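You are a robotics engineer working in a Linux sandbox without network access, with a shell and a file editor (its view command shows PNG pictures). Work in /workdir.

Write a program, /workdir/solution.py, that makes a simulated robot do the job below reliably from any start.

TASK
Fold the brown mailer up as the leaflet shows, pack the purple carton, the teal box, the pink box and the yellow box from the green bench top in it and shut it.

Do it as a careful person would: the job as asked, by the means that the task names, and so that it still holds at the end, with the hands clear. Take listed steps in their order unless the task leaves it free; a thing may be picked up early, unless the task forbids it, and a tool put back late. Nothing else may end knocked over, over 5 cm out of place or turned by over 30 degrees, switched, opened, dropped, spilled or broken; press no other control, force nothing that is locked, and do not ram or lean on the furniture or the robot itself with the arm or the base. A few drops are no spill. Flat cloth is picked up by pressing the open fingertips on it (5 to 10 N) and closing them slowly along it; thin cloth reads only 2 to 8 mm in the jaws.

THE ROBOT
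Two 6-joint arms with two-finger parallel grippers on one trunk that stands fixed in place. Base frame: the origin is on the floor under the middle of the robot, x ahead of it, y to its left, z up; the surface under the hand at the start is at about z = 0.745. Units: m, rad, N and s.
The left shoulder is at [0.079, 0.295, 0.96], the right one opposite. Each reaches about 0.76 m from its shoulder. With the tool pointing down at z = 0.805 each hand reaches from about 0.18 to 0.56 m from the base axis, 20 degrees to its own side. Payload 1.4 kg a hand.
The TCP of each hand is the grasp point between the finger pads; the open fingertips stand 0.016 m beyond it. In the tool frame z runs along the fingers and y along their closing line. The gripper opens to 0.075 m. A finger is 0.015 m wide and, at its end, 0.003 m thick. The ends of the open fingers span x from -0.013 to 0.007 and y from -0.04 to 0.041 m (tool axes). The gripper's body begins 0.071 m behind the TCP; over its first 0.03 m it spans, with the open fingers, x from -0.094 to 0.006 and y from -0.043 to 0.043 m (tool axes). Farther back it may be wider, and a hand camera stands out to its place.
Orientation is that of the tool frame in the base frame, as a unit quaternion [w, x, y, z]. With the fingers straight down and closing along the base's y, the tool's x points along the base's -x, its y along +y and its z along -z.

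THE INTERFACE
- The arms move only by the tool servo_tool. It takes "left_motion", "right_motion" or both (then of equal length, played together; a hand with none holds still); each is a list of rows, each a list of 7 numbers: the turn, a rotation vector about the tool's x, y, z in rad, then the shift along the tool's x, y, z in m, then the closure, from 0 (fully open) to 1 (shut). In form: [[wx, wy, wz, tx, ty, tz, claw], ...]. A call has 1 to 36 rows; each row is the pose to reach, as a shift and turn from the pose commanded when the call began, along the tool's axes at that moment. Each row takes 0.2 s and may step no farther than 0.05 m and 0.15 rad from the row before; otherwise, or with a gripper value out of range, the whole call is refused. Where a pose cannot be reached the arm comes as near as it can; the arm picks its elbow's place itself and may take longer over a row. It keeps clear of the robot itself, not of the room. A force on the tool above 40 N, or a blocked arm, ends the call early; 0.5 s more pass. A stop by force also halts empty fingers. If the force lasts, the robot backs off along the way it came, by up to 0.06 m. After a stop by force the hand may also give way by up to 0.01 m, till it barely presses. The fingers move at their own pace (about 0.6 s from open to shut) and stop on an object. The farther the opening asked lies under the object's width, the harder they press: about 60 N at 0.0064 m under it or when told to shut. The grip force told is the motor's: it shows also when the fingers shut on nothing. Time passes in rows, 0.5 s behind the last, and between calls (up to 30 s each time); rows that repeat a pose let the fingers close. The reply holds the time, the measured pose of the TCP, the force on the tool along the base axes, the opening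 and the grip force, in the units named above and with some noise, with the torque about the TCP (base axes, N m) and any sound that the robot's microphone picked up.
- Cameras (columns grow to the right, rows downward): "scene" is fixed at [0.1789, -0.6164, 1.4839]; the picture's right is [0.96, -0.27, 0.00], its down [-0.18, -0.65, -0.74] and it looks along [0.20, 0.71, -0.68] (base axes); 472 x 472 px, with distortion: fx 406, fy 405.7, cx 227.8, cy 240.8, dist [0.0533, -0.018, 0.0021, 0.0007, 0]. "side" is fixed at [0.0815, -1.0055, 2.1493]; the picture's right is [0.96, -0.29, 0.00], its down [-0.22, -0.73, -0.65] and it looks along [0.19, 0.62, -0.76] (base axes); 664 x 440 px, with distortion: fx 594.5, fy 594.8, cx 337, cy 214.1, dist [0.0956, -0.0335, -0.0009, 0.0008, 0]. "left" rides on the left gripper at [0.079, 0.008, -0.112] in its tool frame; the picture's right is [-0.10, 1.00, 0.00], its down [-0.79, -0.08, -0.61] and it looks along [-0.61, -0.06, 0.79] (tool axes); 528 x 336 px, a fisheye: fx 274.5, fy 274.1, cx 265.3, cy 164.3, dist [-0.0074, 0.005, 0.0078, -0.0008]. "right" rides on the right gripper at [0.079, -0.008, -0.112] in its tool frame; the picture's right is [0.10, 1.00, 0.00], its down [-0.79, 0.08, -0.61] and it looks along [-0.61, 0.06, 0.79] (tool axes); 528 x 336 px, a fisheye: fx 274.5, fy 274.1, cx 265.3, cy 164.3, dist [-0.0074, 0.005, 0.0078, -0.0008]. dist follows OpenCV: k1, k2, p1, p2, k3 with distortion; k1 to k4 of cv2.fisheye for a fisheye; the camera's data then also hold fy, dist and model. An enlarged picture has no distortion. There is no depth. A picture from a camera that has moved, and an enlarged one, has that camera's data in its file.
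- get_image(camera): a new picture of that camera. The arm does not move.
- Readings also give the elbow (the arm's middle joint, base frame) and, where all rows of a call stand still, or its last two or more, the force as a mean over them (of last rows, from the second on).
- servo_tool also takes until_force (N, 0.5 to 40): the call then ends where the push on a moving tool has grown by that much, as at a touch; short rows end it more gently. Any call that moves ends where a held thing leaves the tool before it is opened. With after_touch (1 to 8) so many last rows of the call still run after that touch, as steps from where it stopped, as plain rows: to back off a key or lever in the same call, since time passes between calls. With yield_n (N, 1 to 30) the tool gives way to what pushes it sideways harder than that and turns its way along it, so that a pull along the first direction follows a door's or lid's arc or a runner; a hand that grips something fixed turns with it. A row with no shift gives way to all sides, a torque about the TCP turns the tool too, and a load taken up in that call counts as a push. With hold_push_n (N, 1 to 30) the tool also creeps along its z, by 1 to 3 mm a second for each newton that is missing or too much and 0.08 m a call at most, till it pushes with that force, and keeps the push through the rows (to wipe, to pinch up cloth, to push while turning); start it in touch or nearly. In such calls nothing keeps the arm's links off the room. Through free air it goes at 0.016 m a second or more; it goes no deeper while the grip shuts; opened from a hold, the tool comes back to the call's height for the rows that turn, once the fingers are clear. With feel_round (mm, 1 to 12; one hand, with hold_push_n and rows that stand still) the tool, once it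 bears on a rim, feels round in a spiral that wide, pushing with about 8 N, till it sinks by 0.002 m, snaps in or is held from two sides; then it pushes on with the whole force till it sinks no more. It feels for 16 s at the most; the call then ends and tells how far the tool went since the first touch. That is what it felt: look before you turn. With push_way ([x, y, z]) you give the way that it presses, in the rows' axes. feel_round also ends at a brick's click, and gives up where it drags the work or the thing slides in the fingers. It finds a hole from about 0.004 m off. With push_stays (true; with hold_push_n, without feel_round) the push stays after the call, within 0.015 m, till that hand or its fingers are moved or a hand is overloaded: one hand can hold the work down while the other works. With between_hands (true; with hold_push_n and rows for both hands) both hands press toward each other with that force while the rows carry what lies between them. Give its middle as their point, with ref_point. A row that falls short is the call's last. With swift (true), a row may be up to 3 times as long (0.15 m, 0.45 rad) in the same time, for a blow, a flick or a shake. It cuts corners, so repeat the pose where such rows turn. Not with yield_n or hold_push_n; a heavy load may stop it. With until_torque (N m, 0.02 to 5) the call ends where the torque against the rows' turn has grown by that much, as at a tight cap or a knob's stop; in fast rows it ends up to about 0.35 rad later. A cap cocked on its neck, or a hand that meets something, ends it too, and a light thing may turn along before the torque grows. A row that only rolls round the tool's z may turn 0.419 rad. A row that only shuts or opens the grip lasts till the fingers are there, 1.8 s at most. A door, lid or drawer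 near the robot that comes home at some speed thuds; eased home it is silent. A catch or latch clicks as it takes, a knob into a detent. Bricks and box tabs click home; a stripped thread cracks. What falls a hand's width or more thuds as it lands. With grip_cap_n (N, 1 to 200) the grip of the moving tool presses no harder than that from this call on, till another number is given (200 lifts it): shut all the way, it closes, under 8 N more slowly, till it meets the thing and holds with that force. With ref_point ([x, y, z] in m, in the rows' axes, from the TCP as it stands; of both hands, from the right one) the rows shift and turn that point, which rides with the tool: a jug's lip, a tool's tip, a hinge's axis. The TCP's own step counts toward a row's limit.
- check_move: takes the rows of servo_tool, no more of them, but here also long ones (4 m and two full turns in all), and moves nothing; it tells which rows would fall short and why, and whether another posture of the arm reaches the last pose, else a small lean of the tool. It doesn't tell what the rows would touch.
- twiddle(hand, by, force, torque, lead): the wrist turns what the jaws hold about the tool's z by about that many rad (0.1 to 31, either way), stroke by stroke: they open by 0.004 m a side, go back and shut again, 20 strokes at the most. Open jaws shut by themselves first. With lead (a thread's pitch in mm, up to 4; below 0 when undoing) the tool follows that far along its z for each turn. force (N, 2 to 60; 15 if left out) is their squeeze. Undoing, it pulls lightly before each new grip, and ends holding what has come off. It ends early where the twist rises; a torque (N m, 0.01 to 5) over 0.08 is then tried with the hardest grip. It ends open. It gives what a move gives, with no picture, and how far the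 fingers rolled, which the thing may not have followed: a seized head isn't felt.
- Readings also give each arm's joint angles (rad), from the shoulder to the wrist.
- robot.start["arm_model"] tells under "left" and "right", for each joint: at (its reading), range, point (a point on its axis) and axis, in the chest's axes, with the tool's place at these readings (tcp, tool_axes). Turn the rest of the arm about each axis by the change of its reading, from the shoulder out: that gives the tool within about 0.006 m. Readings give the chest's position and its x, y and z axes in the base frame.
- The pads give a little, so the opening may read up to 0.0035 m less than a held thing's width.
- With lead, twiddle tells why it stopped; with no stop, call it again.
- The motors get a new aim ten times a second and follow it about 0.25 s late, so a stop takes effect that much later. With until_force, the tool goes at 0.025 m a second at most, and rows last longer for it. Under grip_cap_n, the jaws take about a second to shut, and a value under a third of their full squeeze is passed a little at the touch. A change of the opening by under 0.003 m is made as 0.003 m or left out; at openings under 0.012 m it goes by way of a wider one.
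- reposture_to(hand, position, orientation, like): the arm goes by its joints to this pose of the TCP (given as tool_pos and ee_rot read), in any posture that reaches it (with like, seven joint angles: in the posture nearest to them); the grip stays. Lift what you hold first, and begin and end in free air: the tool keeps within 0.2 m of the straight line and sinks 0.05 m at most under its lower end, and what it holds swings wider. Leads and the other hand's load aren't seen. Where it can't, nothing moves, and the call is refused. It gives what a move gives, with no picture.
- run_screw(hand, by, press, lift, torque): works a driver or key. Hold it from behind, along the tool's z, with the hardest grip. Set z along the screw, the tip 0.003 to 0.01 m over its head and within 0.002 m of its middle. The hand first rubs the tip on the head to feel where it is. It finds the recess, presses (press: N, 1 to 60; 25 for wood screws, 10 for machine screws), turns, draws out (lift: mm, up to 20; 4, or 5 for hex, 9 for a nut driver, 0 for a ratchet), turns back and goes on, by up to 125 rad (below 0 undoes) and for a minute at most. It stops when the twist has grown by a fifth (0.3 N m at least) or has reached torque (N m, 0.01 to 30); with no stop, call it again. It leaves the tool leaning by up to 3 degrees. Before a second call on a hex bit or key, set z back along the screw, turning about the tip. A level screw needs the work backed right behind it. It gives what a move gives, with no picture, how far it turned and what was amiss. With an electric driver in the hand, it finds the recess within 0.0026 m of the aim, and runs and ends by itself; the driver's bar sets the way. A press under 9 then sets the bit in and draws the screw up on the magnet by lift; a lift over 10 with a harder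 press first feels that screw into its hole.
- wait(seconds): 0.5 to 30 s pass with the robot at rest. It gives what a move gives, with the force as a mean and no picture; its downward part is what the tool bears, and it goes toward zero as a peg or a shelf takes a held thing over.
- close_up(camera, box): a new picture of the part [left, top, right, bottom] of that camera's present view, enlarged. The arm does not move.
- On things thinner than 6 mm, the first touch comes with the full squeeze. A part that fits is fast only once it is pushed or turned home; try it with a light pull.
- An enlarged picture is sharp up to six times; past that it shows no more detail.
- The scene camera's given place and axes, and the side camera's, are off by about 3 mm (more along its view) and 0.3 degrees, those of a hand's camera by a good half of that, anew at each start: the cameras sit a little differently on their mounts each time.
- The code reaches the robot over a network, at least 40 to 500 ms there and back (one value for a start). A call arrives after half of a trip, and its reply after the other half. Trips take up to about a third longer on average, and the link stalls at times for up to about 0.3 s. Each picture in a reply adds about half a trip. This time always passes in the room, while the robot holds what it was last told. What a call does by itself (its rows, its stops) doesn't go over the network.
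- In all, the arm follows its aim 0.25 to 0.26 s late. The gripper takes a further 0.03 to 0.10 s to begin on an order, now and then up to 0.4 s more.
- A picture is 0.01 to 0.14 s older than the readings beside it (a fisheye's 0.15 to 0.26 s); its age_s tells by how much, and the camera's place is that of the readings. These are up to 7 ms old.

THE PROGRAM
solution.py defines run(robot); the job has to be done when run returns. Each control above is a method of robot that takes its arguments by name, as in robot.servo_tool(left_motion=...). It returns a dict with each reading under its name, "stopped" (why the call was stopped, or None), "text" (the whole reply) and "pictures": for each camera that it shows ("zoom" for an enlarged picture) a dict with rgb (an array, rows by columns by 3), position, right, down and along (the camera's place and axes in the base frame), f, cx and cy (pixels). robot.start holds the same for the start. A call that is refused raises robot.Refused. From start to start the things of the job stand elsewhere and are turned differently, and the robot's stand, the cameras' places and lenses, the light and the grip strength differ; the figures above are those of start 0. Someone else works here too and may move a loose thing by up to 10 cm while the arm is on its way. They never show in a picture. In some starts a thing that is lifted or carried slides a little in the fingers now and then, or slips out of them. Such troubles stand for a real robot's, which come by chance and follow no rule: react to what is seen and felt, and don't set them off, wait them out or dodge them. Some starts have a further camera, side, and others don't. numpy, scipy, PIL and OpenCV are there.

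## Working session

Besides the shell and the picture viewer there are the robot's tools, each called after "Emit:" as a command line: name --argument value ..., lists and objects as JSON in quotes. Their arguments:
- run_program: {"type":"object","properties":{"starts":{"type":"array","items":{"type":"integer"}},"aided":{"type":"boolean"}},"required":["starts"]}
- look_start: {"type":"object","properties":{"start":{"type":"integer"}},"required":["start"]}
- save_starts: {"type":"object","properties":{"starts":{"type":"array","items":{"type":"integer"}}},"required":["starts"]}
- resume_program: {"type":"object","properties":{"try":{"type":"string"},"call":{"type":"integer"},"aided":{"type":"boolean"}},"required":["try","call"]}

Start 0 reads:
t: 0.0
left_tool_pos: [0.3312, 0.2144, 0.9959]
left_ee_rot: [0.004, 0.004, 1.0, -0.008]
left_wrist_force: [0.2, -0.8, 0.2]
left_wrist_torque: [0.0, -0.02, -0.02]
left_grip_width: 0.075
left_grip_force: 0.1
left_joint angles: [0.258, 0.199, 0.0, 1.543, 1.388, 1.557, 0.251]
left_elbow: [0.13, 0.2811, 1.2189]
right_tool_pos: [0.2692, -0.0599, 0.9548]
right_ee_rot: [0.011, -0.01, 1.0, -0.004]
right_wrist_force: [-1.4, 0.3, 0.6]
right_wrist_torque: [0.0, -0.02, 0.02]
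right_grip_width: 0.075
right_grip_force: 0.0
right_joint angles: [0.77, 0.29, 0.0, 1.588, 1.253, 1.592, 0.75]
right_elbow: [0.1283, -0.2339, 1.2129]
chest position: [-0.0, -0.0001, 0.9599]
chest axes: [[1.0, 0.0, 0.0], [0.0, 1.0, 0.0], [0.0, 0.0, 1.0]]
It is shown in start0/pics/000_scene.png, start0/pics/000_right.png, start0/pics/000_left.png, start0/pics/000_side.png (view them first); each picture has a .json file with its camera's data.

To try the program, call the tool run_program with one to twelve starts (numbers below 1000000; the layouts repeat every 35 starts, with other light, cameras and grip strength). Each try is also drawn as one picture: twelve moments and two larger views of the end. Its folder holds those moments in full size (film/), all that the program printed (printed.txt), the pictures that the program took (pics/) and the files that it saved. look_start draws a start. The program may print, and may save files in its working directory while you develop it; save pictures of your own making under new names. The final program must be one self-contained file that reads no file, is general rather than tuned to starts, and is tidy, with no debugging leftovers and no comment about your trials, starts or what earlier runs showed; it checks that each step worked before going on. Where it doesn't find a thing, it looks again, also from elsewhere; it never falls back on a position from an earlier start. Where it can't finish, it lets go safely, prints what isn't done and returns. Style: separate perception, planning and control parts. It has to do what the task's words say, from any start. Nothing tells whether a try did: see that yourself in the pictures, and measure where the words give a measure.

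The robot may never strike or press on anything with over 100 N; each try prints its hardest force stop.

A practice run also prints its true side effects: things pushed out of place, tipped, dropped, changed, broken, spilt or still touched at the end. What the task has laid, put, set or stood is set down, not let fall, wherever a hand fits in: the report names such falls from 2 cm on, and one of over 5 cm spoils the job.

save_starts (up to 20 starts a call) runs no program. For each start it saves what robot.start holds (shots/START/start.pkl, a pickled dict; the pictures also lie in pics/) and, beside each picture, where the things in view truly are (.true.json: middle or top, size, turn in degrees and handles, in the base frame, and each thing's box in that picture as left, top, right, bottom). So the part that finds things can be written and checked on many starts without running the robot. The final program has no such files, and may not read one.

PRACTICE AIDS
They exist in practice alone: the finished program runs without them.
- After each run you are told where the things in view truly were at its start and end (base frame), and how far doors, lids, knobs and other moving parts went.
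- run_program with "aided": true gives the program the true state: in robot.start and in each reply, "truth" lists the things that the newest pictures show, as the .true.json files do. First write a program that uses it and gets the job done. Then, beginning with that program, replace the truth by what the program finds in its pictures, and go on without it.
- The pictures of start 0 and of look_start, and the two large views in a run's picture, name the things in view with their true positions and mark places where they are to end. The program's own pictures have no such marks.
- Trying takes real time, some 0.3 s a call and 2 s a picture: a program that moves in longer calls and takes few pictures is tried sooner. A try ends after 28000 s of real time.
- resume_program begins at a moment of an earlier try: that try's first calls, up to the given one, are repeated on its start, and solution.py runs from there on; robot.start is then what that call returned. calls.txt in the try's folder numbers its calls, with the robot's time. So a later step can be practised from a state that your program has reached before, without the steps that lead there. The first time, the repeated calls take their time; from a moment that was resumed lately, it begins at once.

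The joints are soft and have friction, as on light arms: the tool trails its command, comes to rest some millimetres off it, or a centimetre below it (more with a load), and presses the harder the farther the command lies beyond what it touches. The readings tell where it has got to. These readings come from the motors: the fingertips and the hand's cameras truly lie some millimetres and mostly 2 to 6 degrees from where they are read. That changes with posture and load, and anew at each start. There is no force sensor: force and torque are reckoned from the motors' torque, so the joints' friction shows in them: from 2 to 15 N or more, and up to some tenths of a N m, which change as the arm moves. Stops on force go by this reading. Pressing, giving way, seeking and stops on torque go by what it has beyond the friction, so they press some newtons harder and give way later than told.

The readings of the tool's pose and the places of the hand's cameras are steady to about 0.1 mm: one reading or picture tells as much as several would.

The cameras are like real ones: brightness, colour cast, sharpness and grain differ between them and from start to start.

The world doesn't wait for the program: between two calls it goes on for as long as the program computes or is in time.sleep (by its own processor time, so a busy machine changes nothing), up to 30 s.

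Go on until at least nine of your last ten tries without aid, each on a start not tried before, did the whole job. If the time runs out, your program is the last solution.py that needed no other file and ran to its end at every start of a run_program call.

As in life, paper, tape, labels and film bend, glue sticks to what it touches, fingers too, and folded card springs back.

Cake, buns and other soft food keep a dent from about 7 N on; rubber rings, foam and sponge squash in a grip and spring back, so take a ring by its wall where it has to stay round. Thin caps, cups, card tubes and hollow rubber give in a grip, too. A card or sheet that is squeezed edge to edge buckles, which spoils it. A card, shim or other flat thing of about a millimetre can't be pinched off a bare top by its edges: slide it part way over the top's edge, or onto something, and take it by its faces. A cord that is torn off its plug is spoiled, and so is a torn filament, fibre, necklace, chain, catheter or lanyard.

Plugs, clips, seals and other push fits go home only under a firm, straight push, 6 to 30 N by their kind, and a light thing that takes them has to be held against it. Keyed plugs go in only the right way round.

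```bash
cd /workdir; ls -laR . | head -50; cat start0/pics/*.json; nproc; free -g; python3 -V
```

```text
.:
total 16
drwxr-xr-x  4 agent agent 4096 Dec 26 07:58 .
drwxr-xr-x 22 root  root  4096 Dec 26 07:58 ..
drwxr-xr-x  2 agent agent 4096 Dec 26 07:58 pics
drwxr-xr-x  3 agent agent 4096 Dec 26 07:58 start0

./pics:
total 8
drwxr-xr-x 2 agent agent 4096 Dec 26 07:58 .
drwxr-xr-x 4 agent agent 4096 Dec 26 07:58 ..

./start0:
total 12
drwxr-xr-x 3 agent agent 4096 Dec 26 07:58 .
drwxr-xr-x 4 agent agent 4096 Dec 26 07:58 ..
drwxr-xr-x 2 agent agent 4096 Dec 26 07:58 pics

./start0/pics:
total 1336
drwxr-xr-x 2 agent agent   4096 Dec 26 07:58 .
drwxr-xr-x 3 agent agent   4096 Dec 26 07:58 ..
-rw-r--r-- 1 agent agent    274 Jan  1  1970 000_left.json
-rw-r--r-- 1 agent agent 245932 Jan  1  1970 000_left.png
-rw-r--r-- 1 agent agent    274 Jan  1  1970 000_right.json
-rw-r--r-- 1 agent agent 255990 Jan  1  1970 000_right.png
-rw-r--r-- 1 agent agent    273 Jan  1  1970 000_scene.json
-rw-r--r-- 1 agent agent 354365 Jan  1  1970 000_scene.png
-rw-r--r-- 1 agent agent    277 Jan  1  1970 000_side.json
-rw-r--r-- 1 agent agent 475951 Jan  1  1970 000_side.png
{"position": [0.2515, 0.2248, 1.1079], "right": [0.1031, 0.9945, -0.0144], "down": [0.7817, -0.072, 0.6194], "along": [0.615, -0.0751, -0.7849], "f": 274.5, "cx": 265.3, "cy": 164.3, "fy": 274.1, "dist": [-0.0074, 0.005, 0.0078, -0.0008], "model": "fisheye", "age_s": 0.163}{"position": [0.1875, -0.0678, 1.0655], "right": [-0.1178, 0.993, -0.0091], "down": [0.7718, 0.0973, 0.6283], "along": [0.6249, 0.067, -0.7778], "f": 274.5, "cx": 265.3, "cy": 164.3, "fy": 274.1, "dist": [-0.0074, 0.005, 0.0078, -0.0008], "model": "fisheye", "age_s": 0.186}{"position": [0.1789, -0.6164, 1.4839], "right": [0.9631, -0.269, 0.0], "down":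 [-0.182, -0.6517, -0.7363], "along": [0.198, 0.7091, -0.6767], "f": 406.0, "cx": 227.8, "cy": 240.8, "fy": 405.7, "dist": [0.0533, -0.018, 0.0021, 0.0007, 0], "model": "radial", "age_s": 0.039}{"position": [0.0815, -1.0055, 2.1493], "right": [0.9577, -0.2879, 0.0], "down": [-0.2182, -0.726, -0.6522], "along": [0.1877, 0.6246, -0.7581], "f": 594.5, "cx": 337.0, "cy": 214.1, "fy": 594.8, "dist": [0.0956, -0.0335, -0.0009, 0.0008, 0], "model": "radial", "age_s": 0.022}2
               total        used        free      shared  buff/cache   available
Mem:               3           0           3           0           0           3
Swap:              0           0           0
Python 3.13.15
```

View /workdir/start0/pics/000_scene.png

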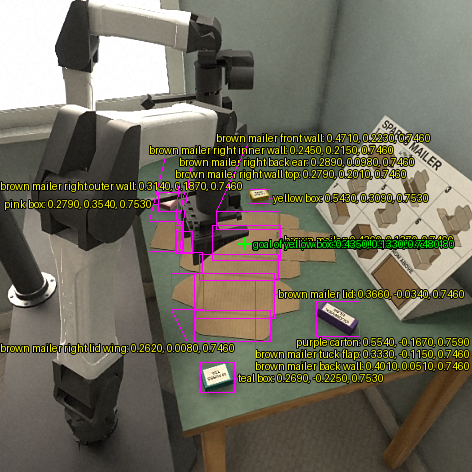

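View /workdir/start0/pics/000_right.png

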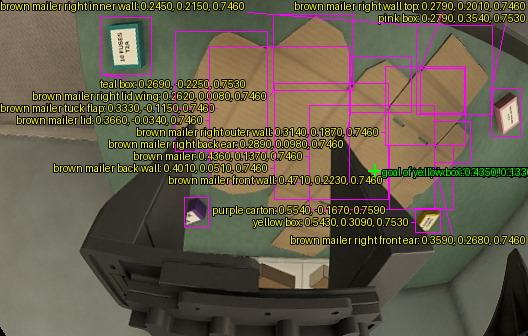

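View /workdir/start0/pics/000_left.png

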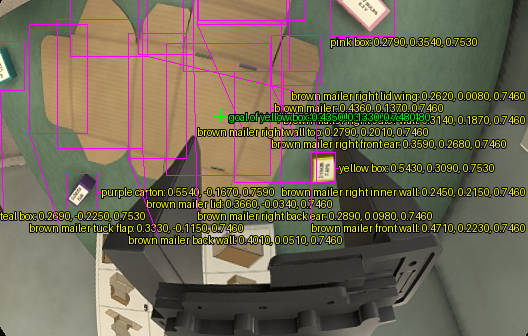

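View /workdir/start0/pics/000_side.png

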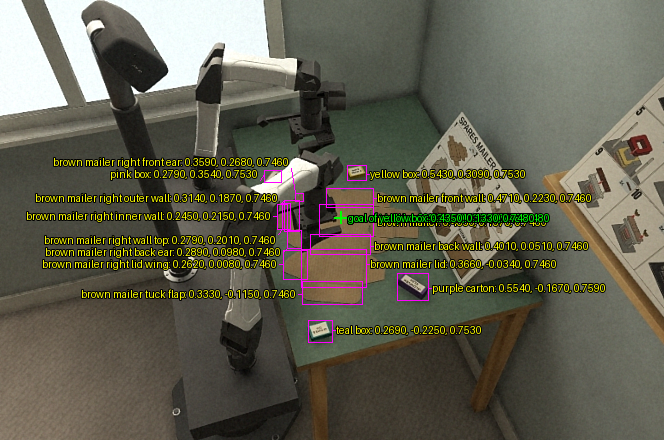

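Emit:
save_starts --starts '[0,1,2,3,4,5,6,7,8,9,10,11,12,13,14,15,16,17,18,19]'

```text
shots/0: start.pkl, pics/000_scene.true.json, pics/000_right.true.json, pics/000_left.true.json, pics/000_side.true.json
shots/1: start.pkl, pics/000_scene.true.json, pics/000_right.true.json, pics/000_left.true.json, pics/000_side.true.json
shots/2: start.pkl, pics/000_scene.true.json, pics/000_right.true.json, pics/000_left.true.json, pics/000_side.true.json
shots/3: start.pkl, pics/000_scene.true.json, pics/000_right.true.json, pics/000_left.true.json, pics/000_side.true.json
shots/4: start.pkl, pics/000_scene.true.json, pics/000_right.true.json, pics/000_left.true.json, pics/000_side.true.json
shots/5: start.pkl, pics/000_scene.true.json, pics/000_right.true.json, pics/000_left.true.json, pics/000_side.true.json
shots/6: start.pkl, pics/000_scene.true.json, pics/000_right.true.json, pics/000_left.true.json, pics/000_side.true.json
shots/7: start.pkl, pics/000_scene.true.json, pics/000_right.true.json, pics/000_left.true.json, pics/000_side.true.json
shots/8: start.pkl, pics/000_scene.true.json, pics/000_right.true.json, pics/000_left.true.json, pics/000_side.true.json
shots/9: start.pkl, pics/000_scene.true.json, pics/000_right.true.json, pics/000_left.true.json, pics/000_side.true.json
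shots/10: start.pkl, pics/000_scene.true.json, pics/000_right.true.json, pics/000_left.true.json, pics/000_side.true.json
shots/11: start.pkl, pics/000_scene.true.json, pics/000_right.true.json, pics/000_left.true.json, pics/000_side.true.json
shots/12: start.pkl, pics/000_scene.true.json, pics/000_right.true.json, pics/000_left.true.json, pics/000_side.true.json
shots/13: start.pkl, pics/000_scene.true.json, pics/000_right.true.json, pics/000_left.true.json, pics/000_side.true.json
shots/14: start.pkl, pics/000_scene.true.json, pics/000_right.true.json, pics/000_left.true.json, pics/000_side.true.json
shots/15: start.pkl, pics/000_scene.true.json, pics/000_right.true.json, pics/000_left.true.json, pics/000_side.true.json
shots/16: start.pkl, pics/000_scene.true.json, pics/000_right.true.json, pics/000_left.true.json, pics/000_side.true.json
shots/17: start.pkl, pics/000_scene.true.json, pics/000_right.true.json, pics/000_left.true.json, pics/000_side.true.json
shots/18: start.pkl, pics/000_scene.true.json, pics/000_right.true.json, pics/000_left.true.json, pics/000_side.true.json
shots/19: start.pkl, pics/000_scene.true.json, pics/000_right.true.json, pics/000_left.true.json, pics/000_side.true.json
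```

Emit:
save_starts --starts '[20,21,22,23,24,25,26,27,28,29,30,31,32,33,34,35,36,37,38,39]'

```text
shots/20: start.pkl, pics/000_scene.true.json, pics/000_right.true.json, pics/000_left.true.json, pics/000_side.true.json
shots/21: start.pkl, pics/000_scene.true.json, pics/000_right.true.json, pics/000_left.true.json, pics/000_side.true.json
shots/22: start.pkl, pics/000_scene.true.json, pics/000_right.true.json, pics/000_left.true.json, pics/000_side.true.json
shots/23: start.pkl, pics/000_scene.true.json, pics/000_right.true.json, pics/000_left.true.json, pics/000_side.true.json
shots/24: start.pkl, pics/000_scene.true.json, pics/000_right.true.json, pics/000_left.true.json, pics/000_side.true.json
shots/25: start.pkl, pics/000_scene.true.json, pics/000_right.true.json, pics/000_left.true.json, pics/000_side.true.json
shots/26: start.pkl, pics/000_scene.true.json, pics/000_right.true.json, pics/000_left.true.json, pics/000_side.true.json
shots/27: start.pkl, pics/000_scene.true.json, pics/000_right.true.json, pics/000_left.true.json, pics/000_side.true.json
shots/28: start.pkl, pics/000_scene.true.json, pics/000_right.true.json, pics/000_left.true.json, pics/000_side.true.json
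shots/29: start.pkl, pics/000_scene.true.json, pics/000_right.true.json, pics/000_left.true.json, pics/000_side.true.json
shots/30: start.pkl, pics/000_scene.true.json, pics/000_right.true.json, pics/000_left.true.json, pics/000_side.true.json
shots/31: start.pkl, pics/000_scene.true.json, pics/000_right.true.json, pics/000_left.true.json, pics/000_side.true.json
shots/32: start.pkl, pics/000_scene.true.json, pics/000_right.true.json, pics/000_left.true.json, pics/000_side.true.json
shots/33: start.pkl, pics/000_scene.true.json, pics/000_right.true.json, pics/000_left.true.json, pics/000_side.true.json
shots/34: start.pkl, pics/000_scene.true.json, pics/000_right.true.json, pics/000_left.true.json, pics/000_side.true.json
shots/35: start.pkl, pics/000_scene.true.json, pics/000_right.true.json, pics/000_left.true.json, pics/000_side.true.json
shots/36: start.pkl, pics/000_scene.true.json, pics/000_right.true.json, pics/000_left.true.json, pics/000_side.true.json
shots/37: start.pkl, pics/000_scene.true.json, pics/000_right.true.json, pics/000_left.true.json, pics/000_side.true.json
shots/38: start.pkl, pics/000_scene.true.json, pics/000_right.true.json, pics/000_left.true.json, pics/000_side.true.json
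shots/39: start.pkl, pics/000_scene.true.json, pics/000_right.true.json, pics/000_left.true.json, pics/000_side.true.json
```

```bash
cd /workdir; ls -R shots/0; cat shots/0/pics/000_scene.true.json; echo; cat shots/0/pics/000_left.true.json; python3 -c "
import pickle
s=pickle.load(open('shots/0/start.pkl','rb'))
for k,v in s.items():
    if k=='pictures':
        for c,p in v.items(): print(c,{a:(b if a!='rgb' else b.shape) for a,b in p.items()})
    else: print(k,v)
"; pip list 2>/dev/null
```

```text
shots/0:
pics
start.pkl

shots/0/pics:
000_left.json
000_left.png
000_left.true.json
000_right.json
000_right.png
000_right.true.json
000_scene.json
000_scene.png
000_scene.true.json
000_side.json
000_side.png
000_side.true.json
{"time_s": 0.0, "things": [{"name": "brown mailer", "centre": [0.436, 0.137, 0.746], "size": [0.196, 0.118, 0.003], "yaw": 158.0, "tilt": 0, "foot_top_z": [0.745, 0.748], "box": [212, 225, 280, 260]}, {"name": "purple carton", "centre": [0.554, -0.167, 0.759], "size": [0.028, 0.082, 0.028], "yaw": 34.0, "tilt": 0, "foot_top_z": [0.745, 0.773], "box": [316, 301, 359, 336]}, {"name": "brown mailer inside", "top": [0.435, 0.133, 0.748], "size": [0.152, 0.091], "yaw": 158.0}, {"name": "teal box", "centre": [0.269, -0.225, 0.753], "size": [0.04, 0.056, 0.016], "yaw": 92.0, "tilt": 0, "foot_top_z": [0.745, 0.761], "box": [200, 362, 234, 392]}, {"name": "pink box", "centre": [0.279, 0.354, 0.753], "size": [0.042, 0.062, 0.017], "yaw": -42.0, "tilt": 0, "foot_top_z": [0.745, 0.762], "box": [158, 192, 181, 211]}, {"name": "yellow box", "centre": [0.543, 0.309, 0.753], "size": [0.038, 0.052, 0.016], "yaw": 91.0, "tilt": 0, "foot_top_z": [0.745, 0.761], "box": [249, 189, 269, 203]}, {"name": "brown mailer right lid wing", "centre": [0.262, 0.008, 0.746],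 "handles": [[0.234, 0.007, 0.746]], "moves": "turns", "axis": [0.38, 0.93, 0.0], "pivot": [0.287, 0.001, 0.746], "now": 0.0, "shut_open": [90.0, 0.0], "box": [171, 273, 203, 309]}, {"name": "brown mailer tuck flap", "centre": [0.333, -0.115, 0.746], "handles": [[0.325, -0.136, 0.746]], "moves": "turns", "axis": [-0.93, 0.38, 0.0], "pivot": [0.345, -0.087, 0.746], "now": -0.0, "shut_open": [90.0, 0.0], "box": [194, 310, 270, 341]}, {"name": "brown mailer lid", "centre": [0.366, -0.034, 0.746], "moves": "turns", "axis": [-0.93, 0.38, 0.0], "pivot": [0.388, 0.019, 0.746], "now": -0.0, "shut_open": [90.0, 0.0], "box": [194, 273, 274, 318]}, {"name": "brown mailer right outer wall", "centre": [0.314, 0.187, 0.746], "moves": "turns", "axis": [0.38, 0.93, 0.0], "pivot": [0.345, 0.174, 0.746], "now": -0.0, "shut_open": [90.0, 0.0], "box": [176, 231, 192, 253]}, {"name": "brown mailer right wall top", "centre": [0.279, 0.201, 0.746], "moves": "turns", "axis": [0.38, 0.93, 0.0], "pivot": [0.282, 0.2, 0.746], "now": 0.0, "shut_open": [90.0, 0.0], "box": [175, 225, 183, 251]}, {"name": "brown mailer right front ear", "centre": [0.359, 0.268, 0.746], "handles": [[0.338, 0.272, 0.746]], "moves": "turns", "axis": [0.38, 0.93, 0.0], "pivot": [0.384, 0.26, 0.746], "now": -0.0, "shut_open": [90.0, 0.0]}, {"name": "brown mailer right back ear", "centre": [0.289, 0.098, 0.746], "handles": [[0.272, 0.109, 0.746]], "moves": "turns", "axis": [0.38, 0.93, 0.0], "pivot": [0.313, 0.086, 0.746], "now": 0.0, "shut_open": [90.0, 0.0], "box": [179, 252, 202, 273]}, {"name": "brown mailer right inner wall", "centre": [0.245, 0.215, 0.746], "handles": [[0.221, 0.225, 0.746]], "moves": "turns", "axis": [0.38, 0.93, 0.0], "pivot": [0.276, 0.202, 0.746], "now": 0.0, "shut_open": [90.0, 0.0], "box": [149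, 221, 182, 251]}, {"name": "brown mailer back wall", "centre": [0.401, 0.051, 0.746], "moves": "turns", "axis": [-0.93, 0.38, 0.0], "pivot": [0.414, 0.082, 0.746], "now": -0.0, "shut_open": [90.0, 0.0], "box": [199, 254, 278, 280]}, {"name": "brown mailer front wall", "centre": [0.471, 0.223, 0.746], "moves": "turns", "axis": [0.93, -0.38, 0.0], "pivot": [0.459, 0.191, 0.746], "now": 0.0, "shut_open": [90.0, 0.0], "box": [216, 211, 279, 229]}]}
{"time_s": 0.0, "things": [{"name": "brown mailer", "centre": [0.436, 0.137, 0.746], "size": [0.196, 0.118, 0.003], "yaw": 158.0, "tilt": 0, "foot_top_z": [0.745, 0.748], "box": [166, 43, 270, 175]}, {"name": "purple carton", "centre": [0.554, -0.167, 0.759], "size": [0.028, 0.082, 0.028], "yaw": 34.0, "tilt": 0, "foot_top_z": [0.745, 0.773], "box": [66, 173, 97, 209]}, {"name": "brown mailer inside", "top": [0.435, 0.133, 0.748], "size": [0.152, 0.091], "yaw": 158.0}, {"name": "teal box", "centre": [0.269, -0.225, 0.753], "size": [0.04, 0.056, 0.016], "yaw": 92.0, "tilt": 0, "foot_top_z": [0.745, 0.761], "box": [-17, 41, 24, 90]}, {"name": "pink box", "centre": [0.279, 0.354, 0.753], "size": [0.042, 0.062, 0.017], "yaw": -42.0, "tilt": 0, "foot_top_z": [0.745, 0.762], "box": [330, -26, 394, 36]}, {"name": "yellow box", "centre": [0.543, 0.309, 0.753], "size": [0.038, 0.052, 0.016], "yaw": 91.0, "tilt": 0, "foot_top_z": [0.745, 0.761], "box": [311, 152, 335, 182]}, {"name": "brown mailer right lid wing", "centre": [0.262, 0.008, 0.746], "handles": [[0.234, 0.007, 0.746]], "moves": "turns", "axis": [0.38, 0.93, 0.0], "pivot": [0.287, 0.001, 0.746], "now": 0.0, "shut_open": [90.0, 0.0], "box": [70, -17, 147, 56]}, {"name": "brown mailer tuck flap", "centre": [0.333, -0.115, 0.746], "handles": [[0.325, -0.136, 0.746]], "moves": "turns",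 "axis": [-0.93, 0.38, 0.0], "pivot": [0.345, -0.087, 0.746], "now": -0.0, "shut_open": [90.0, 0.0], "box": [29, 24, 87, 133]}, {"name": "brown mailer lid", "centre": [0.366, -0.034, 0.746], "moves": "turns", "axis": [-0.93, 0.38, 0.0], "pivot": [0.388, 0.019, 0.746], "now": -0.0, "shut_open": [90.0, 0.0], "box": [57, 19, 142, 148]}, {"name": "brown mailer right outer wall", "centre": [0.314, 0.187, 0.746], "moves": "turns", "axis": [0.38, 0.93, 0.0], "pivot": [0.345, 0.174, 0.746], "now": -0.0, "shut_open": [90.0, 0.0], "box": [183, -6, 289, 71]}, {"name": "brown mailer right wall top", "centre": [0.279, 0.201, 0.746], "moves": "turns", "axis": [0.38, 0.93, 0.0], "pivot": [0.282, 0.2, 0.746], "now": 0.0, "shut_open": [90.0, 0.0], "box": [197, -9, 286, 24]}, {"name": "brown mailer right front ear", "centre": [0.359, 0.268, 0.746], "handles": [[0.338, 0.272, 0.746]], "moves": "turns", "axis": [0.38, 0.93, 0.0], "pivot": [0.384, 0.26, 0.746], "now": -0.0, "shut_open": [90.0, 0.0], "box": [271, 35, 321, 85]}, {"name": "brown mailer right back ear", "centre": [0.289, 0.098, 0.746], "handles": [[0.272, 0.109, 0.746]], "moves": "turns", "axis": [0.38, 0.93, 0.0], "pivot": [0.313, 0.086, 0.746], "now": 0.0, "shut_open": [90.0, 0.0], "box": [138, -2, 193, 54]}, {"name": "brown mailer right inner wall", "centre": [0.245, 0.215, 0.746], "handles": [[0.221, 0.225, 0.746]], "moves": "turns", "axis": [0.38, 0.93, 0.0], "pivot": [0.276, 0.202, 0.746], "now": 0.0, "shut_open": [90.0, 0.0], "box": [198, -56, 305, 20]}, {"name": "brown mailer back wall", "centre": [0.401, 0.051, 0.746], "moves": "turns", "axis": [-0.93, 0.38, 0.0], "pivot": [0.414, 0.082, 0.746], "now": -0.0, "shut_open": [90.0, 0.0], "box": [128, 33, 186, 158]}, {"name": "brown mailer front wall", "centre": [0.471, 0.223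, 0.746], "moves": "turns", "axis": [0.93, -0.38, 0.0], "pivot": [0.459, 0.191, 0.746], "now": 0.0, "shut_open": [90.0, 0.0], "box": [234, 71, 316, 182]}]}stopped None
text t: 0.0
left_tool_pos: [0.3312, 0.2144, 0.9959]
left_ee_rot: [0.004, 0.004, 1.0, -0.008]
left_wrist_force: [0.2, -0.8, 0.2]
left_wrist_torque: [0.0, -0.02, -0.02]
left_grip_width: 0.075
left_grip_force: 0.1
left_joint angles: [0.258, 0.199, 0.0, 1.543, 1.388, 1.557, 0.251]
left_elbow: [0.13, 0.2811, 1.2189]
right_tool_pos: [0.2692, -0.0599, 0.9548]
right_ee_rot: [0.011, -0.01, 1.0, -0.004]
right_wrist_force: [-1.4, 0.3, 0.6]
right_wrist_torque: [0.0, -0.02, 0.02]
right_grip_width: 0.075
right_grip_force: 0.0
right_joint angles: [0.77, 0.29, 0.0, 1.588, 1.253, 1.592, 0.75]
right_elbow: [0.1283, -0.2339, 1.2129]
chest position: [-0.0, -0.0001, 0.9599]
chest axes: [[1.0, 0.0, 0.0], [0.0, 1.0, 0.0], [0.0, 0.0, 1.0]]
t 0.0
left_tool_pos [0.3312, 0.2144, 0.9959]
left_ee_rot [0.004, 0.004, 1.0, -0.008]
left_wrist_force [0.2, -0.8, 0.2]
left_wrist_torque [0.0, -0.02, -0.02]
left_grip_width 0.075
left_grip_force 0.1
left_joint angles [0.258, 0.199, 0.0, 1.543, 1.388, 1.557, 0.251]
left_elbow [0.13, 0.2811, 1.2189]
right_tool_pos [0.2692, -0.0599, 0.9548]
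right_ee_rot [0.011, -0.01, 1.0, -0.004]
right_wrist_force [-1.4, 0.3, 0.6]
right_wrist_torque [0.0, -0.02, 0.02]
right_grip_width 0.075
right_grip_force 0.0
right_joint angles [0.77, 0.29, 0.0, 1.588, 1.253, 1.592, 0.75]
right_elbow [0.1283, -0.2339, 1.2129]
chest position [-0.0, -0.0001, 0.9599]
chest axes [[1.0, 0.0, 0.0], [0.0, 1.0, 0.0], [0.0, 0.0, 1.0]]
scene {'position': array([ 0.1789, -0.6164,  1.4839]), 'right': array([ 0.9631, -0.269 ,  0.    ]), 'down': array([-0.182 , -0.6517, -0.7363]), 'along': array([ 0.198 ,  0.7091, -0.6767]), 'f': 406.0, 'cx': 227.8, 'cy': 240.8, 'fy': 405.7, 'dist': array([ 0.0533, -0.018 ,  0.0021,  0.0007,  0.    ]), 'model': 'radial', 'age_s': 0.039, 'rgb': (472, 472, 3)}
right {'position': array([ 0.1875, -0.0678,  1.0655]), 'right': array([-0.1178,  0.993 , -0.0091]), 'down': array([0.7718, 0.0973, 0.6283]), 'along': array([ 0.6249,  0.067 , -0.7778]), 'f': 274.5, 'cx': 265.3, 'cy': 164.3, 'fy': 274.1, 'dist': array([-0.0074,  0.005 ,  0.0078, -0.0008]), 'model': 'fisheye', 'age_s': 0.186, 'rgb': (336, 528, 3)}
left {'position': array([0.2515, 0.2248, 1.1079]), 'right': array([ 0.1031,  0.9945, -0.0144]), 'down': array([ 0.7817, -0.072 ,  0.6194]), 'along': array([ 0.615 , -0.0751, -0.7849]), 'f': 274.5, 'cx': 265.3, 'cy': 164.3, 'fy': 274.1, 'dist': array([-0.0074,  0.005 ,  0.0078, -0.0008]), 'model': 'fisheye', 'age_s': 0.163, 'rgb': (336, 528, 3)}
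side {'position': array([ 0.0815, -1.0055,  2.1493]), 'right': array([ 0.9577, -0.2879,  0.    ]), 'down': array([-0.2182, -0.726 , -0.6522]), 'along': array([ 0.1877,  0.6246, -0.7581]), 'f': 594.5, 'cx': 337.0, 'cy': 214.1, 'fy': 594.8, 'dist': array([ 0.0956, -0.0335, -0.0009,  0.0008,  0.    ]), 'model': 'radial', 'age_s': 0.022, 'rgb': (440, 664, 3)}
arm_model {'left': {'at': [0.25883, 0.19897, 0.0, 1.54252, 1.38841, 1.55736, 0.2522], 'range': [[-2.58309, 3.01942], [-1.53589, 2.05949], [0.0, 0.0], [0.03491, 3.05433], [-1.53589, 1.53589], [0.03491, 3.10669], [-2.05949, 2.05949]], 'point': [[0.06, 0.3, -0.0409], [0.0793, 0.2949, 0.0], [0.0793, 0.2949, 0.0], [0.1298, 0.2815, 0.2588], [0.373, 0.2171, 0.2763], [0.412, 0.2068, 0.2028], [0.3741, 0.2163, 0.167]], 'axis': [[0.0, 0.0, -1.0], [0.256, 0.9667, 0.0], [0.0, 0.0, 0.0], [0.256, 0.9667, 0.0], [0.256, 0.9667, 0.0], [0.9666, -0.256, 0.0117], [-0.0079, 0.0159, 0.9998]], 'slides': [False, False, False, False, False, False, False], 'tcp': [0.3312, 0.2145, 0.0357], 'tool_axes': [[-0.9999, 0.0067, -0.008], [0.0069, 0.9999, -0.0159], [0.0079, -0.0159, -0.9998]]}, 'right': {'at': [0.77039, 0.28903, 0.0, 1.58877, 1.25332, 1.59157, 0.75102], 'range': [[-2.58309, 3.01942], [-1.53589, 2.05949], [0.0, 0.0], [0.03491, 3.05433], [-1.53589, 1.53589], [0.03491, 3.10669], [-2.05949, 2.05949]], 'point': [[0.06, -0.3, -0.0409], [0.0743, -0.2861, 0.0], [0.0743, -0.2861, 0.0], [0.1283, -0.2337, 0.2531], [0.3089, -0.0584, 0.2362], [0.3378, -0.0303, 0.1626], [0.3103, -0.0581, 0.1269]], 'axis': [[0.0, 0.0, 1.0], [-0.6965, 0.7176, 0.0], [0.0, 0.0, 0.0], [-0.6965, 0.7176, 0.0], [-0.6965, 0.7176, 0.0], [-0.7176, -0.6964, -0.0105], [0.022, -0.0076, -0.9997]], 'slides': [False, False, False, False, False, False, False], 'tcp': [0.2692, -0.06, -0.005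], 'tool_axes': [[-0.9996, -0.0193, -0.0219], [-0.0191, 0.9998, -0.008], [0.022, -0.0076, -0.9997]]}}
```

```bash
cd /workdir; mkdir -p tools v; cat > tools/mont.py <<'E'
import sys, cv2, numpy as np
def mont(files, out, cols=3, scale=1.0):
    ims=[cv2.imread(f) if isinstance(f,str) else f for f in files]
    ims=[i for i in ims if i is not None]
    ims=[cv2.resize(i,None,fx=scale,fy=scale,interpolation=cv2.INTER_CUBIC if scale>1 else cv2.INTER_AREA) for i in ims]
    h=max(i.shape[0] for i in ims); w=max(i.shape[1] for i in ims)
    rows=(len(ims)+cols-1)//cols
    M=np.zeros((rows*h,cols*w,3),np.uint8)
    for k,i in enumerate(ims):
        r,c=divmod(k,cols); M[r*h:r*h+i.shape[0],c*w:c*w+i.shape[1]]=i
    cv2.imwrite(out,M)
if __name__=='__main__':
    mont(sys.argv[4:],sys.argv[1],int(sys.argv[2]),float(sys.argv[3]))
E
python3 tools/mont.py v/a.png 4 1 shots/{0,1,2,3,4,5,6,7,8,9,10,11}/pics/000_scene.png
python3 -c "
import json,glob
for s in range(40):
    T={}
    for f in glob.glob(f'shots/{s}/pics/*.true.json'):
        for t in json.load(open(f))['things']: T[t['name']]=t
    m=T['brown mailer']
    print(s,m['centre'],m['size'],m['yaw'],len(T),len(glob.glob(f'shots/{s}/pics/*.png')),[(n.split()[0],t['centre'][:2],t['size'],t['yaw']) for n,t in T.items() if 'mailer' not in n])
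"; pip list 2>/dev/null | head -30; python3 -c "import cv2,scipy,numpy;print(cv2.__version__,scipy.__version__,numpy.__version__)"
```

```text
0 [0.436, 0.137, 0.746] [0.196, 0.118, 0.003] 158.0 16 4 [('purple', [0.554, -0.167], [0.028, 0.082, 0.028], 34.0), ('teal', [0.269, -0.225], [0.04, 0.056, 0.016], 92.0), ('pink', [0.279, 0.354], [0.042, 0.062, 0.017], -42.0), ('yellow', [0.543, 0.309], [0.038, 0.052, 0.016], 91.0)]
1 [0.339, 0.056, 0.746] [0.196, 0.118, 0.003] -81.0 16 4 [('purple', [0.51, -0.233], [0.028, 0.082, 0.028], 2.0), ('teal', [0.408, -0.24], [0.04, 0.056, 0.016], -2.0), ('pink', [0.496, 0.334], [0.042, 0.062, 0.017], 79.0), ('yellow', [0.388, 0.398], [0.038, 0.052, 0.016], 115.0)]
2 [0.45, 0.015, 0.746] [0.196, 0.118, 0.003] -126.0 16 4 [('purple', [0.369, -0.334], [0.028, 0.082, 0.028], -63.0), ('teal', [0.542, -0.313], [0.04, 0.056, 0.016], 151.0), ('pink', [0.561, 0.277], [0.042, 0.062, 0.017], 75.0), ('yellow', [0.357, 0.287], [0.038, 0.052, 0.016], 78.0)]
3 [0.394, 0.023, 0.747] [0.196, 0.118, 0.003] -117.0 16 4 [('purple', [0.569, -0.24], [0.028, 0.082, 0.028], -8.0), ('teal', [0.413, -0.21], [0.04, 0.056, 0.016], 132.0), ('pink', [0.443, 0.436], [0.042, 0.062, 0.017], -49.0), ('yellow', [0.601, 0.157], [0.038, 0.052, 0.016], -161.0)]
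4 [0.328, 0.029, 0.746] [0.196, 0.118, 0.003] -97.0 16 4 [('purple', [0.278, -0.267], [0.028, 0.082, 0.028], -94.0), ('teal', [0.532, -0.239], [0.04, 0.056, 0.016], -103.0), ('pink', [0.327, 0.354], [0.042, 0.062, 0.017], 64.0), ('yellow', [0.242, 0.301], [0.038, 0.052, 0.016], 96.0)]
5 [0.291, 0.012, 0.746] [0.196, 0.118, 0.003] -113.0 16 4 [('purple', [0.362, -0.329], [0.028, 0.082, 0.028], -136.0), ('teal', [0.573, -0.225], [0.04, 0.056, 0.016], 80.0), ('pink', [0.333, 0.366], [0.042, 0.062, 0.017], -30.0), ('yellow', [0.245, 0.299], [0.038, 0.052, 0.016], -71.0)]
6 [0.369, 0.018, 0.746] [0.196, 0.118, 0.003] -101.0 16 4 [('purple', [0.338, -0.304], [0.028, 0.082, 0.028], 17.0), ('teal', [0.466, -0.234], [0.04, 0.056, 0.016], 161.0), ('pink', [0.258, 0.324], [0.042, 0.062, 0.017], 22.0), ('yellow', [0.547, 0.232], [0.038, 0.052, 0.016], -75.0)]
7 [0.436, 0.059, 0.746] [0.196, 0.118, 0.003] -104.0 16 4 [('purple', [0.679, -0.209], [0.028, 0.082, 0.028], -124.0), ('teal', [0.552, -0.23], [0.04, 0.056, 0.016], -134.0), ('pink', [0.373, 0.38], [0.042, 0.062, 0.017], 81.0), ('yellow', [0.361, 0.295], [0.038, 0.052, 0.016], 167.0)]
8 [0.378, 0.107, 0.746] [0.196, 0.118, 0.003] -95.0 16 4 [('purple', [0.391, -0.239], [0.028, 0.082, 0.028], 12.0), ('teal', [0.631, -0.172], [0.04, 0.056, 0.016], -150.0), ('pink', [0.364, 0.4], [0.042, 0.062, 0.017], 170.0), ('yellow', [0.619, 0.284], [0.038, 0.052, 0.016], 113.0)]
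9 [0.444, -0.113, 0.746] [0.196, 0.118, 0.003] -103.0 16 4 [('purple', [0.503, -0.398], [0.028, 0.082, 0.028], -50.0), ('teal', [0.624, -0.368], [0.04, 0.056, 0.016], -21.0), ('pink', [0.431, 0.31], [0.042, 0.062, 0.017], 16.0), ('yellow', [0.422, 0.194], [0.038, 0.052, 0.016], -173.0)]
10 [0.375, -0.067, 0.746] [0.196, 0.118, 0.003] -76.0 16 4 [('purple', [0.349, -0.347], [0.028, 0.082, 0.028], 96.0), ('teal', [0.545, -0.215], [0.04, 0.056, 0.016], 125.0), ('pink', [0.679, 0.334], [0.042, 0.062, 0.017], -72.0), ('yellow', [0.427, 0.31], [0.038, 0.052, 0.016], 38.0)]
11 [0.421, 0.134, 0.746] [0.196, 0.118, 0.003] -107.0 16 4 [('purple', [0.555, -0.12], [0.028, 0.082, 0.028], -80.0), ('teal', [0.658, -0.122], [0.04, 0.056, 0.016], 33.0), ('pink', [0.668, 0.313], [0.042, 0.062, 0.017], 33.0), ('yellow', [0.394, 0.433], [0.038, 0.052, 0.016], 161.0)]
12 [0.435, 0.003, 0.746] [0.196, 0.118, 0.003] -92.0 16 4 [('purple', [0.36, -0.319], [0.028, 0.082, 0.028], -9.0), ('teal', [0.658, -0.287], [0.04, 0.056, 0.016], 16.0), ('pink', [0.552, 0.29], [0.042, 0.062, 0.017], -17.0), ('yellow', [0.43, 0.32], [0.038, 0.052, 0.016], -109.0)]
13 [0.358, 0.012, 0.746] [0.196, 0.118, 0.003] -88.0 16 4 [('purple', [0.248, -0.214], [0.028, 0.082, 0.028], -167.0), ('teal', [0.576, -0.26], [0.04, 0.056, 0.016], 118.0), ('pink', [0.549, 0.268], [0.042, 0.062, 0.017], 174.0), ('yellow', [0.283, 0.4], [0.038, 0.052, 0.016], -53.0)]
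14 [0.421, -0.035, 0.746] [0.196, 0.118, 0.003] -95.0 14 4 [('purple', [0.645, -0.241], [0.028, 0.082, 0.028], -104.0), ('teal', [0.679, -0.337], [0.04, 0.056, 0.016], 113.0), ('pink', [0.689, 0.142], [0.042, 0.062, 0.017], -81.0), ('yellow', [0.687, 0.26], [0.038, 0.052, 0.016], 175.0)]
15 [0.439, -0.038, 0.746] [0.196, 0.118, 0.003] -71.0 16 4 [('purple', [0.456, -0.337], [0.028, 0.082, 0.028], 129.0), ('teal', [0.633, -0.226], [0.04, 0.056, 0.016], 147.0), ('pink', [0.568, 0.259], [0.042, 0.062, 0.017], 179.0), ('yellow', [0.545, 0.339], [0.038, 0.052, 0.016], 110.0)]
16 [0.32, 0.119, 0.746] [0.196, 0.118, 0.003] -87.0 16 4 [('purple', [0.361, -0.211], [0.028, 0.082, 0.028], -17.0), ('teal', [0.437, -0.138], [0.04, 0.056, 0.016], 0.0), ('pink', [0.456, 0.396], [0.042, 0.062, 0.017], 3.0), ('yellow', [0.358, 0.476], [0.038, 0.052, 0.016], -116.0)]
17 [0.445, 0.061, 0.746] [0.196, 0.118, 0.003] -72.0 16 4 [('purple', [0.37, -0.15], [0.028, 0.082, 0.028], -136.0), ('teal', [0.633, -0.11], [0.04, 0.056, 0.016], -151.0), ('pink', [0.641, 0.344], [0.042, 0.062, 0.017], 9.0), ('yellow', [0.556, 0.439], [0.038, 0.052, 0.016], 161.0)]
18 [0.358, -0.069, 0.746] [0.196, 0.118, 0.003] -100.0 16 4 [('purple', [0.299, -0.351], [0.028, 0.082, 0.028], 63.0), ('teal', [0.422, -0.329], [0.04, 0.056, 0.016], 67.0), ('pink', [0.657, 0.113], [0.042, 0.062, 0.017], -76.0), ('yellow', [0.346, 0.302], [0.038, 0.052, 0.016], 87.0)]
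19 [0.434, -0.046, 0.746] [0.196, 0.118, 0.003] -60.0 16 4 [('purple', [0.734, -0.324], [0.028, 0.082, 0.028], -156.0), ('teal', [0.646, -0.239], [0.04, 0.056, 0.016], -98.0), ('pink', [0.555, 0.272], [0.042, 0.062, 0.017], -33.0), ('yellow', [0.373, 0.295], [0.038, 0.052, 0.016], 22.0)]
20 [0.465, 0.114, 0.746] [0.196, 0.118, 0.003] -84.0 16 4 [('purple', [0.407, -0.202], [0.028, 0.082, 0.028], 76.0), ('teal', [0.658, -0.095], [0.04, 0.056, 0.016], -136.0), ('pink', [0.584, 0.352], [0.042, 0.062, 0.017], -18.0), ('yellow', [0.467, 0.416], [0.038, 0.052, 0.016], 24.0)]
21 [0.319, -0.107, 0.746] [0.196, 0.118, 0.003] -91.0 16 4 [('purple', [0.205, -0.401], [0.028, 0.082, 0.028], -131.0), ('teal', [0.469, -0.407], [0.04, 0.056, 0.016], -118.0), ('pink', [0.418, 0.184], [0.042, 0.062, 0.017], -13.0), ('yellow', [0.531, 0.131], [0.038, 0.052, 0.016], 114.0)]
22 [0.437, -0.048, 0.746] [0.196, 0.118, 0.003] -65.0 16 4 [('purple', [0.385, -0.328], [0.028, 0.082, 0.028], -116.0), ('teal', [0.534, -0.378], [0.04, 0.056, 0.016], 170.0), ('pink', [0.537, 0.318], [0.042, 0.062, 0.017], -122.0), ('yellow', [0.455, 0.258], [0.038, 0.052, 0.016], -90.0)]
23 [0.318, 0.058, 0.746] [0.196, 0.118, 0.003] -88.0 16 4 [('purple', [0.292, -0.268], [0.028, 0.082, 0.028], 150.0), ('teal', [0.536, -0.151], [0.04, 0.056, 0.016], -123.0), ('pink', [0.264, 0.42], [0.042, 0.062, 0.017], 70.0), ('yellow', [0.518, 0.377], [0.038, 0.052, 0.016], 175.0)]
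24 [0.458, -0.006, 0.746] [0.196, 0.118, 0.003] -87.0 16 4 [('purple', [0.341, -0.218], [0.028, 0.082, 0.028], -82.0), ('teal', [0.63, -0.205], [0.04, 0.056, 0.016], -29.0), ('pink', [0.526, 0.39], [0.042, 0.062, 0.017], -1.0), ('yellow', [0.625, 0.235], [0.038, 0.052, 0.016], 108.0)]
25 [0.355, 0.199, 0.746] [0.196, 0.118, 0.003] -163.0 16 4 [('purple', [0.537, -0.166], [0.028, 0.082, 0.028], -20.0), ('teal', [0.204, -0.155], [0.04, 0.056, 0.016], 143.0), ('pink', [0.234, 0.367], [0.042, 0.062, 0.017], -16.0), ('yellow', [0.338, 0.476], [0.038, 0.052, 0.016], 75.0)]
26 [0.321, 0.026, 0.746] [0.196, 0.118, 0.003] -58.0 16 4 [('purple', [0.321, -0.258], [0.028, 0.082, 0.028], -90.0), ('teal', [0.219, -0.186], [0.04, 0.056, 0.016], -47.0), ('pink', [0.43, 0.397], [0.042, 0.062, 0.017], -53.0), ('yellow', [0.326, 0.257], [0.038, 0.052, 0.016], -95.0)]
27 [0.297, 0.01, 0.746] [0.196, 0.118, 0.003] -70.0 16 4 [('purple', [0.51, -0.165], [0.028, 0.082, 0.028], 92.0), ('teal', [0.217, -0.268], [0.04, 0.056, 0.016], 176.0), ('pink', [0.465, 0.276], [0.042, 0.062, 0.017], -124.0), ('yellow', [0.206, 0.331], [0.038, 0.052, 0.016], -4.0)]
28 [0.412, 0.019, 0.746] [0.196, 0.118, 0.003] -72.0 16 4 [('purple', [0.34, -0.229], [0.028, 0.082, 0.028], -121.0), ('teal', [0.59, -0.247], [0.04, 0.056, 0.016], 105.0), ('pink', [0.387, 0.347], [0.042, 0.062, 0.017], -3.0), ('yellow', [0.611, 0.385], [0.038, 0.052, 0.016], -79.0)]
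29 [0.448, 0.081, 0.746] [0.196, 0.118, 0.003] -77.0 12 4 [('purple', [0.477, -0.217], [0.028, 0.082, 0.028], -42.0), ('teal', [0.634, -0.151], [0.04, 0.056, 0.016], -179.0), ('pink', [0.549, 0.468], [0.042, 0.062, 0.017], 150.0), ('yellow', [0.536, 0.3], [0.038, 0.052, 0.016], -92.0)]
30 [0.377, 0.115, 0.746] [0.196, 0.118, 0.003] -79.0 16 4 [('purple', [0.594, -0.244], [0.028, 0.082, 0.028], -82.0), ('teal', [0.569, -0.064], [0.04, 0.056, 0.016], -118.0), ('pink', [0.495, 0.364], [0.042, 0.062, 0.017], 166.0), ('yellow', [0.338, 0.449], [0.038, 0.052, 0.016], -32.0)]
31 [0.396, 0.115, 0.746] [0.196, 0.118, 0.003] -91.0 16 4 [('purple', [0.287, -0.169], [0.028, 0.082, 0.028], 35.0), ('teal', [0.411, -0.182], [0.04, 0.056, 0.016], -150.0), ('pink', [0.576, 0.311], [0.042, 0.062, 0.017], -91.0), ('yellow', [0.445, 0.419], [0.038, 0.052, 0.016], -114.0)]
32 [0.3, 0.05, 0.746] [0.196, 0.118, 0.003] -126.0 16 4 [('purple', [0.238, -0.206], [0.028, 0.082, 0.028], 122.0), ('teal', [0.34, -0.226], [0.04, 0.056, 0.016], -69.0), ('pink', [0.296, 0.37], [0.042, 0.062, 0.017], 162.0), ('yellow', [0.395, 0.344], [0.038, 0.052, 0.016], -144.0)]
33 [0.377, 0.038, 0.746] [0.196, 0.118, 0.003] -110.0 16 4 [('purple', [0.289, -0.231], [0.028, 0.082, 0.028], 66.0), ('teal', [0.409, -0.227], [0.04, 0.056, 0.016], -3.0), ('pink', [0.605, 0.209], [0.042, 0.062, 0.017], -177.0), ('yellow', [0.418, 0.502], [0.038, 0.052, 0.016], 94.0)]
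34 [0.317, 0.09, 0.746] [0.196, 0.118, 0.003] -112.0 16 4 [('purple', [0.331, -0.196], [0.028, 0.082, 0.028], -91.0), ('teal', [0.482, -0.276], [0.04, 0.056, 0.016], -162.0), ('pink', [0.262, 0.336], [0.042, 0.062, 0.017], -135.0), ('yellow', [0.496, 0.347], [0.038, 0.052, 0.016], 45.0)]
35 [0.436, 0.137, 0.746] [0.196, 0.118, 0.003] 158.0 16 4 [('purple', [0.554, -0.167], [0.028, 0.082, 0.028], 34.0), ('teal', [0.269, -0.225], [0.04, 0.056, 0.016], 92.0), ('pink', [0.279, 0.354], [0.042, 0.062, 0.017], -42.0), ('yellow', [0.543, 0.309], [0.038, 0.052, 0.016], 91.0)]
36 [0.339, 0.056, 0.746] [0.196, 0.118, 0.003] -81.0 16 4 [('purple', [0.51, -0.233], [0.028, 0.082, 0.028], 2.0), ('teal', [0.408, -0.24], [0.04, 0.056, 0.016], -2.0), ('pink', [0.496, 0.334], [0.042, 0.062, 0.017], 79.0), ('yellow', [0.388, 0.398], [0.038, 0.052, 0.016], 115.0)]
37 [0.45, 0.015, 0.746] [0.196, 0.118, 0.003] -126.0 16 4 [('purple', [0.369, -0.334], [0.028, 0.082, 0.028], -63.0), ('teal', [0.542, -0.313], [0.04, 0.056, 0.016], 151.0), ('pink', [0.561, 0.277], [0.042, 0.062, 0.017], 75.0), ('yellow', [0.357, 0.287], [0.038, 0.052, 0.016], 78.0)]
38 [0.394, 0.023, 0.747] [0.196, 0.118, 0.003] -117.0 16 4 [('purple', [0.568, -0.24], [0.028, 0.082, 0.028], -8.0), ('teal', [0.413, -0.21], [0.04, 0.056, 0.016], 132.0), ('pink', [0.443, 0.436], [0.042, 0.062, 0.017], -49.0), ('yellow', [0.601, 0.157], [0.038, 0.052, 0.016], -162.0)]
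39 [0.328, 0.029, 0.746] [0.196, 0.118, 0.003] -97.0 16 4 [('purple', [0.278, -0.267], [0.028, 0.082, 0.028], -94.0), ('teal', [0.532, -0.239], [0.04, 0.056, 0.016], -103.0), ('pink', [0.327, 0.354], [0.042, 0.062, 0.017], 64.0), ('yellow', [0.242, 0.301], [0.038, 0.052, 0.016], 96.0)]
4.12.0 1.16.1 2.3.5
```

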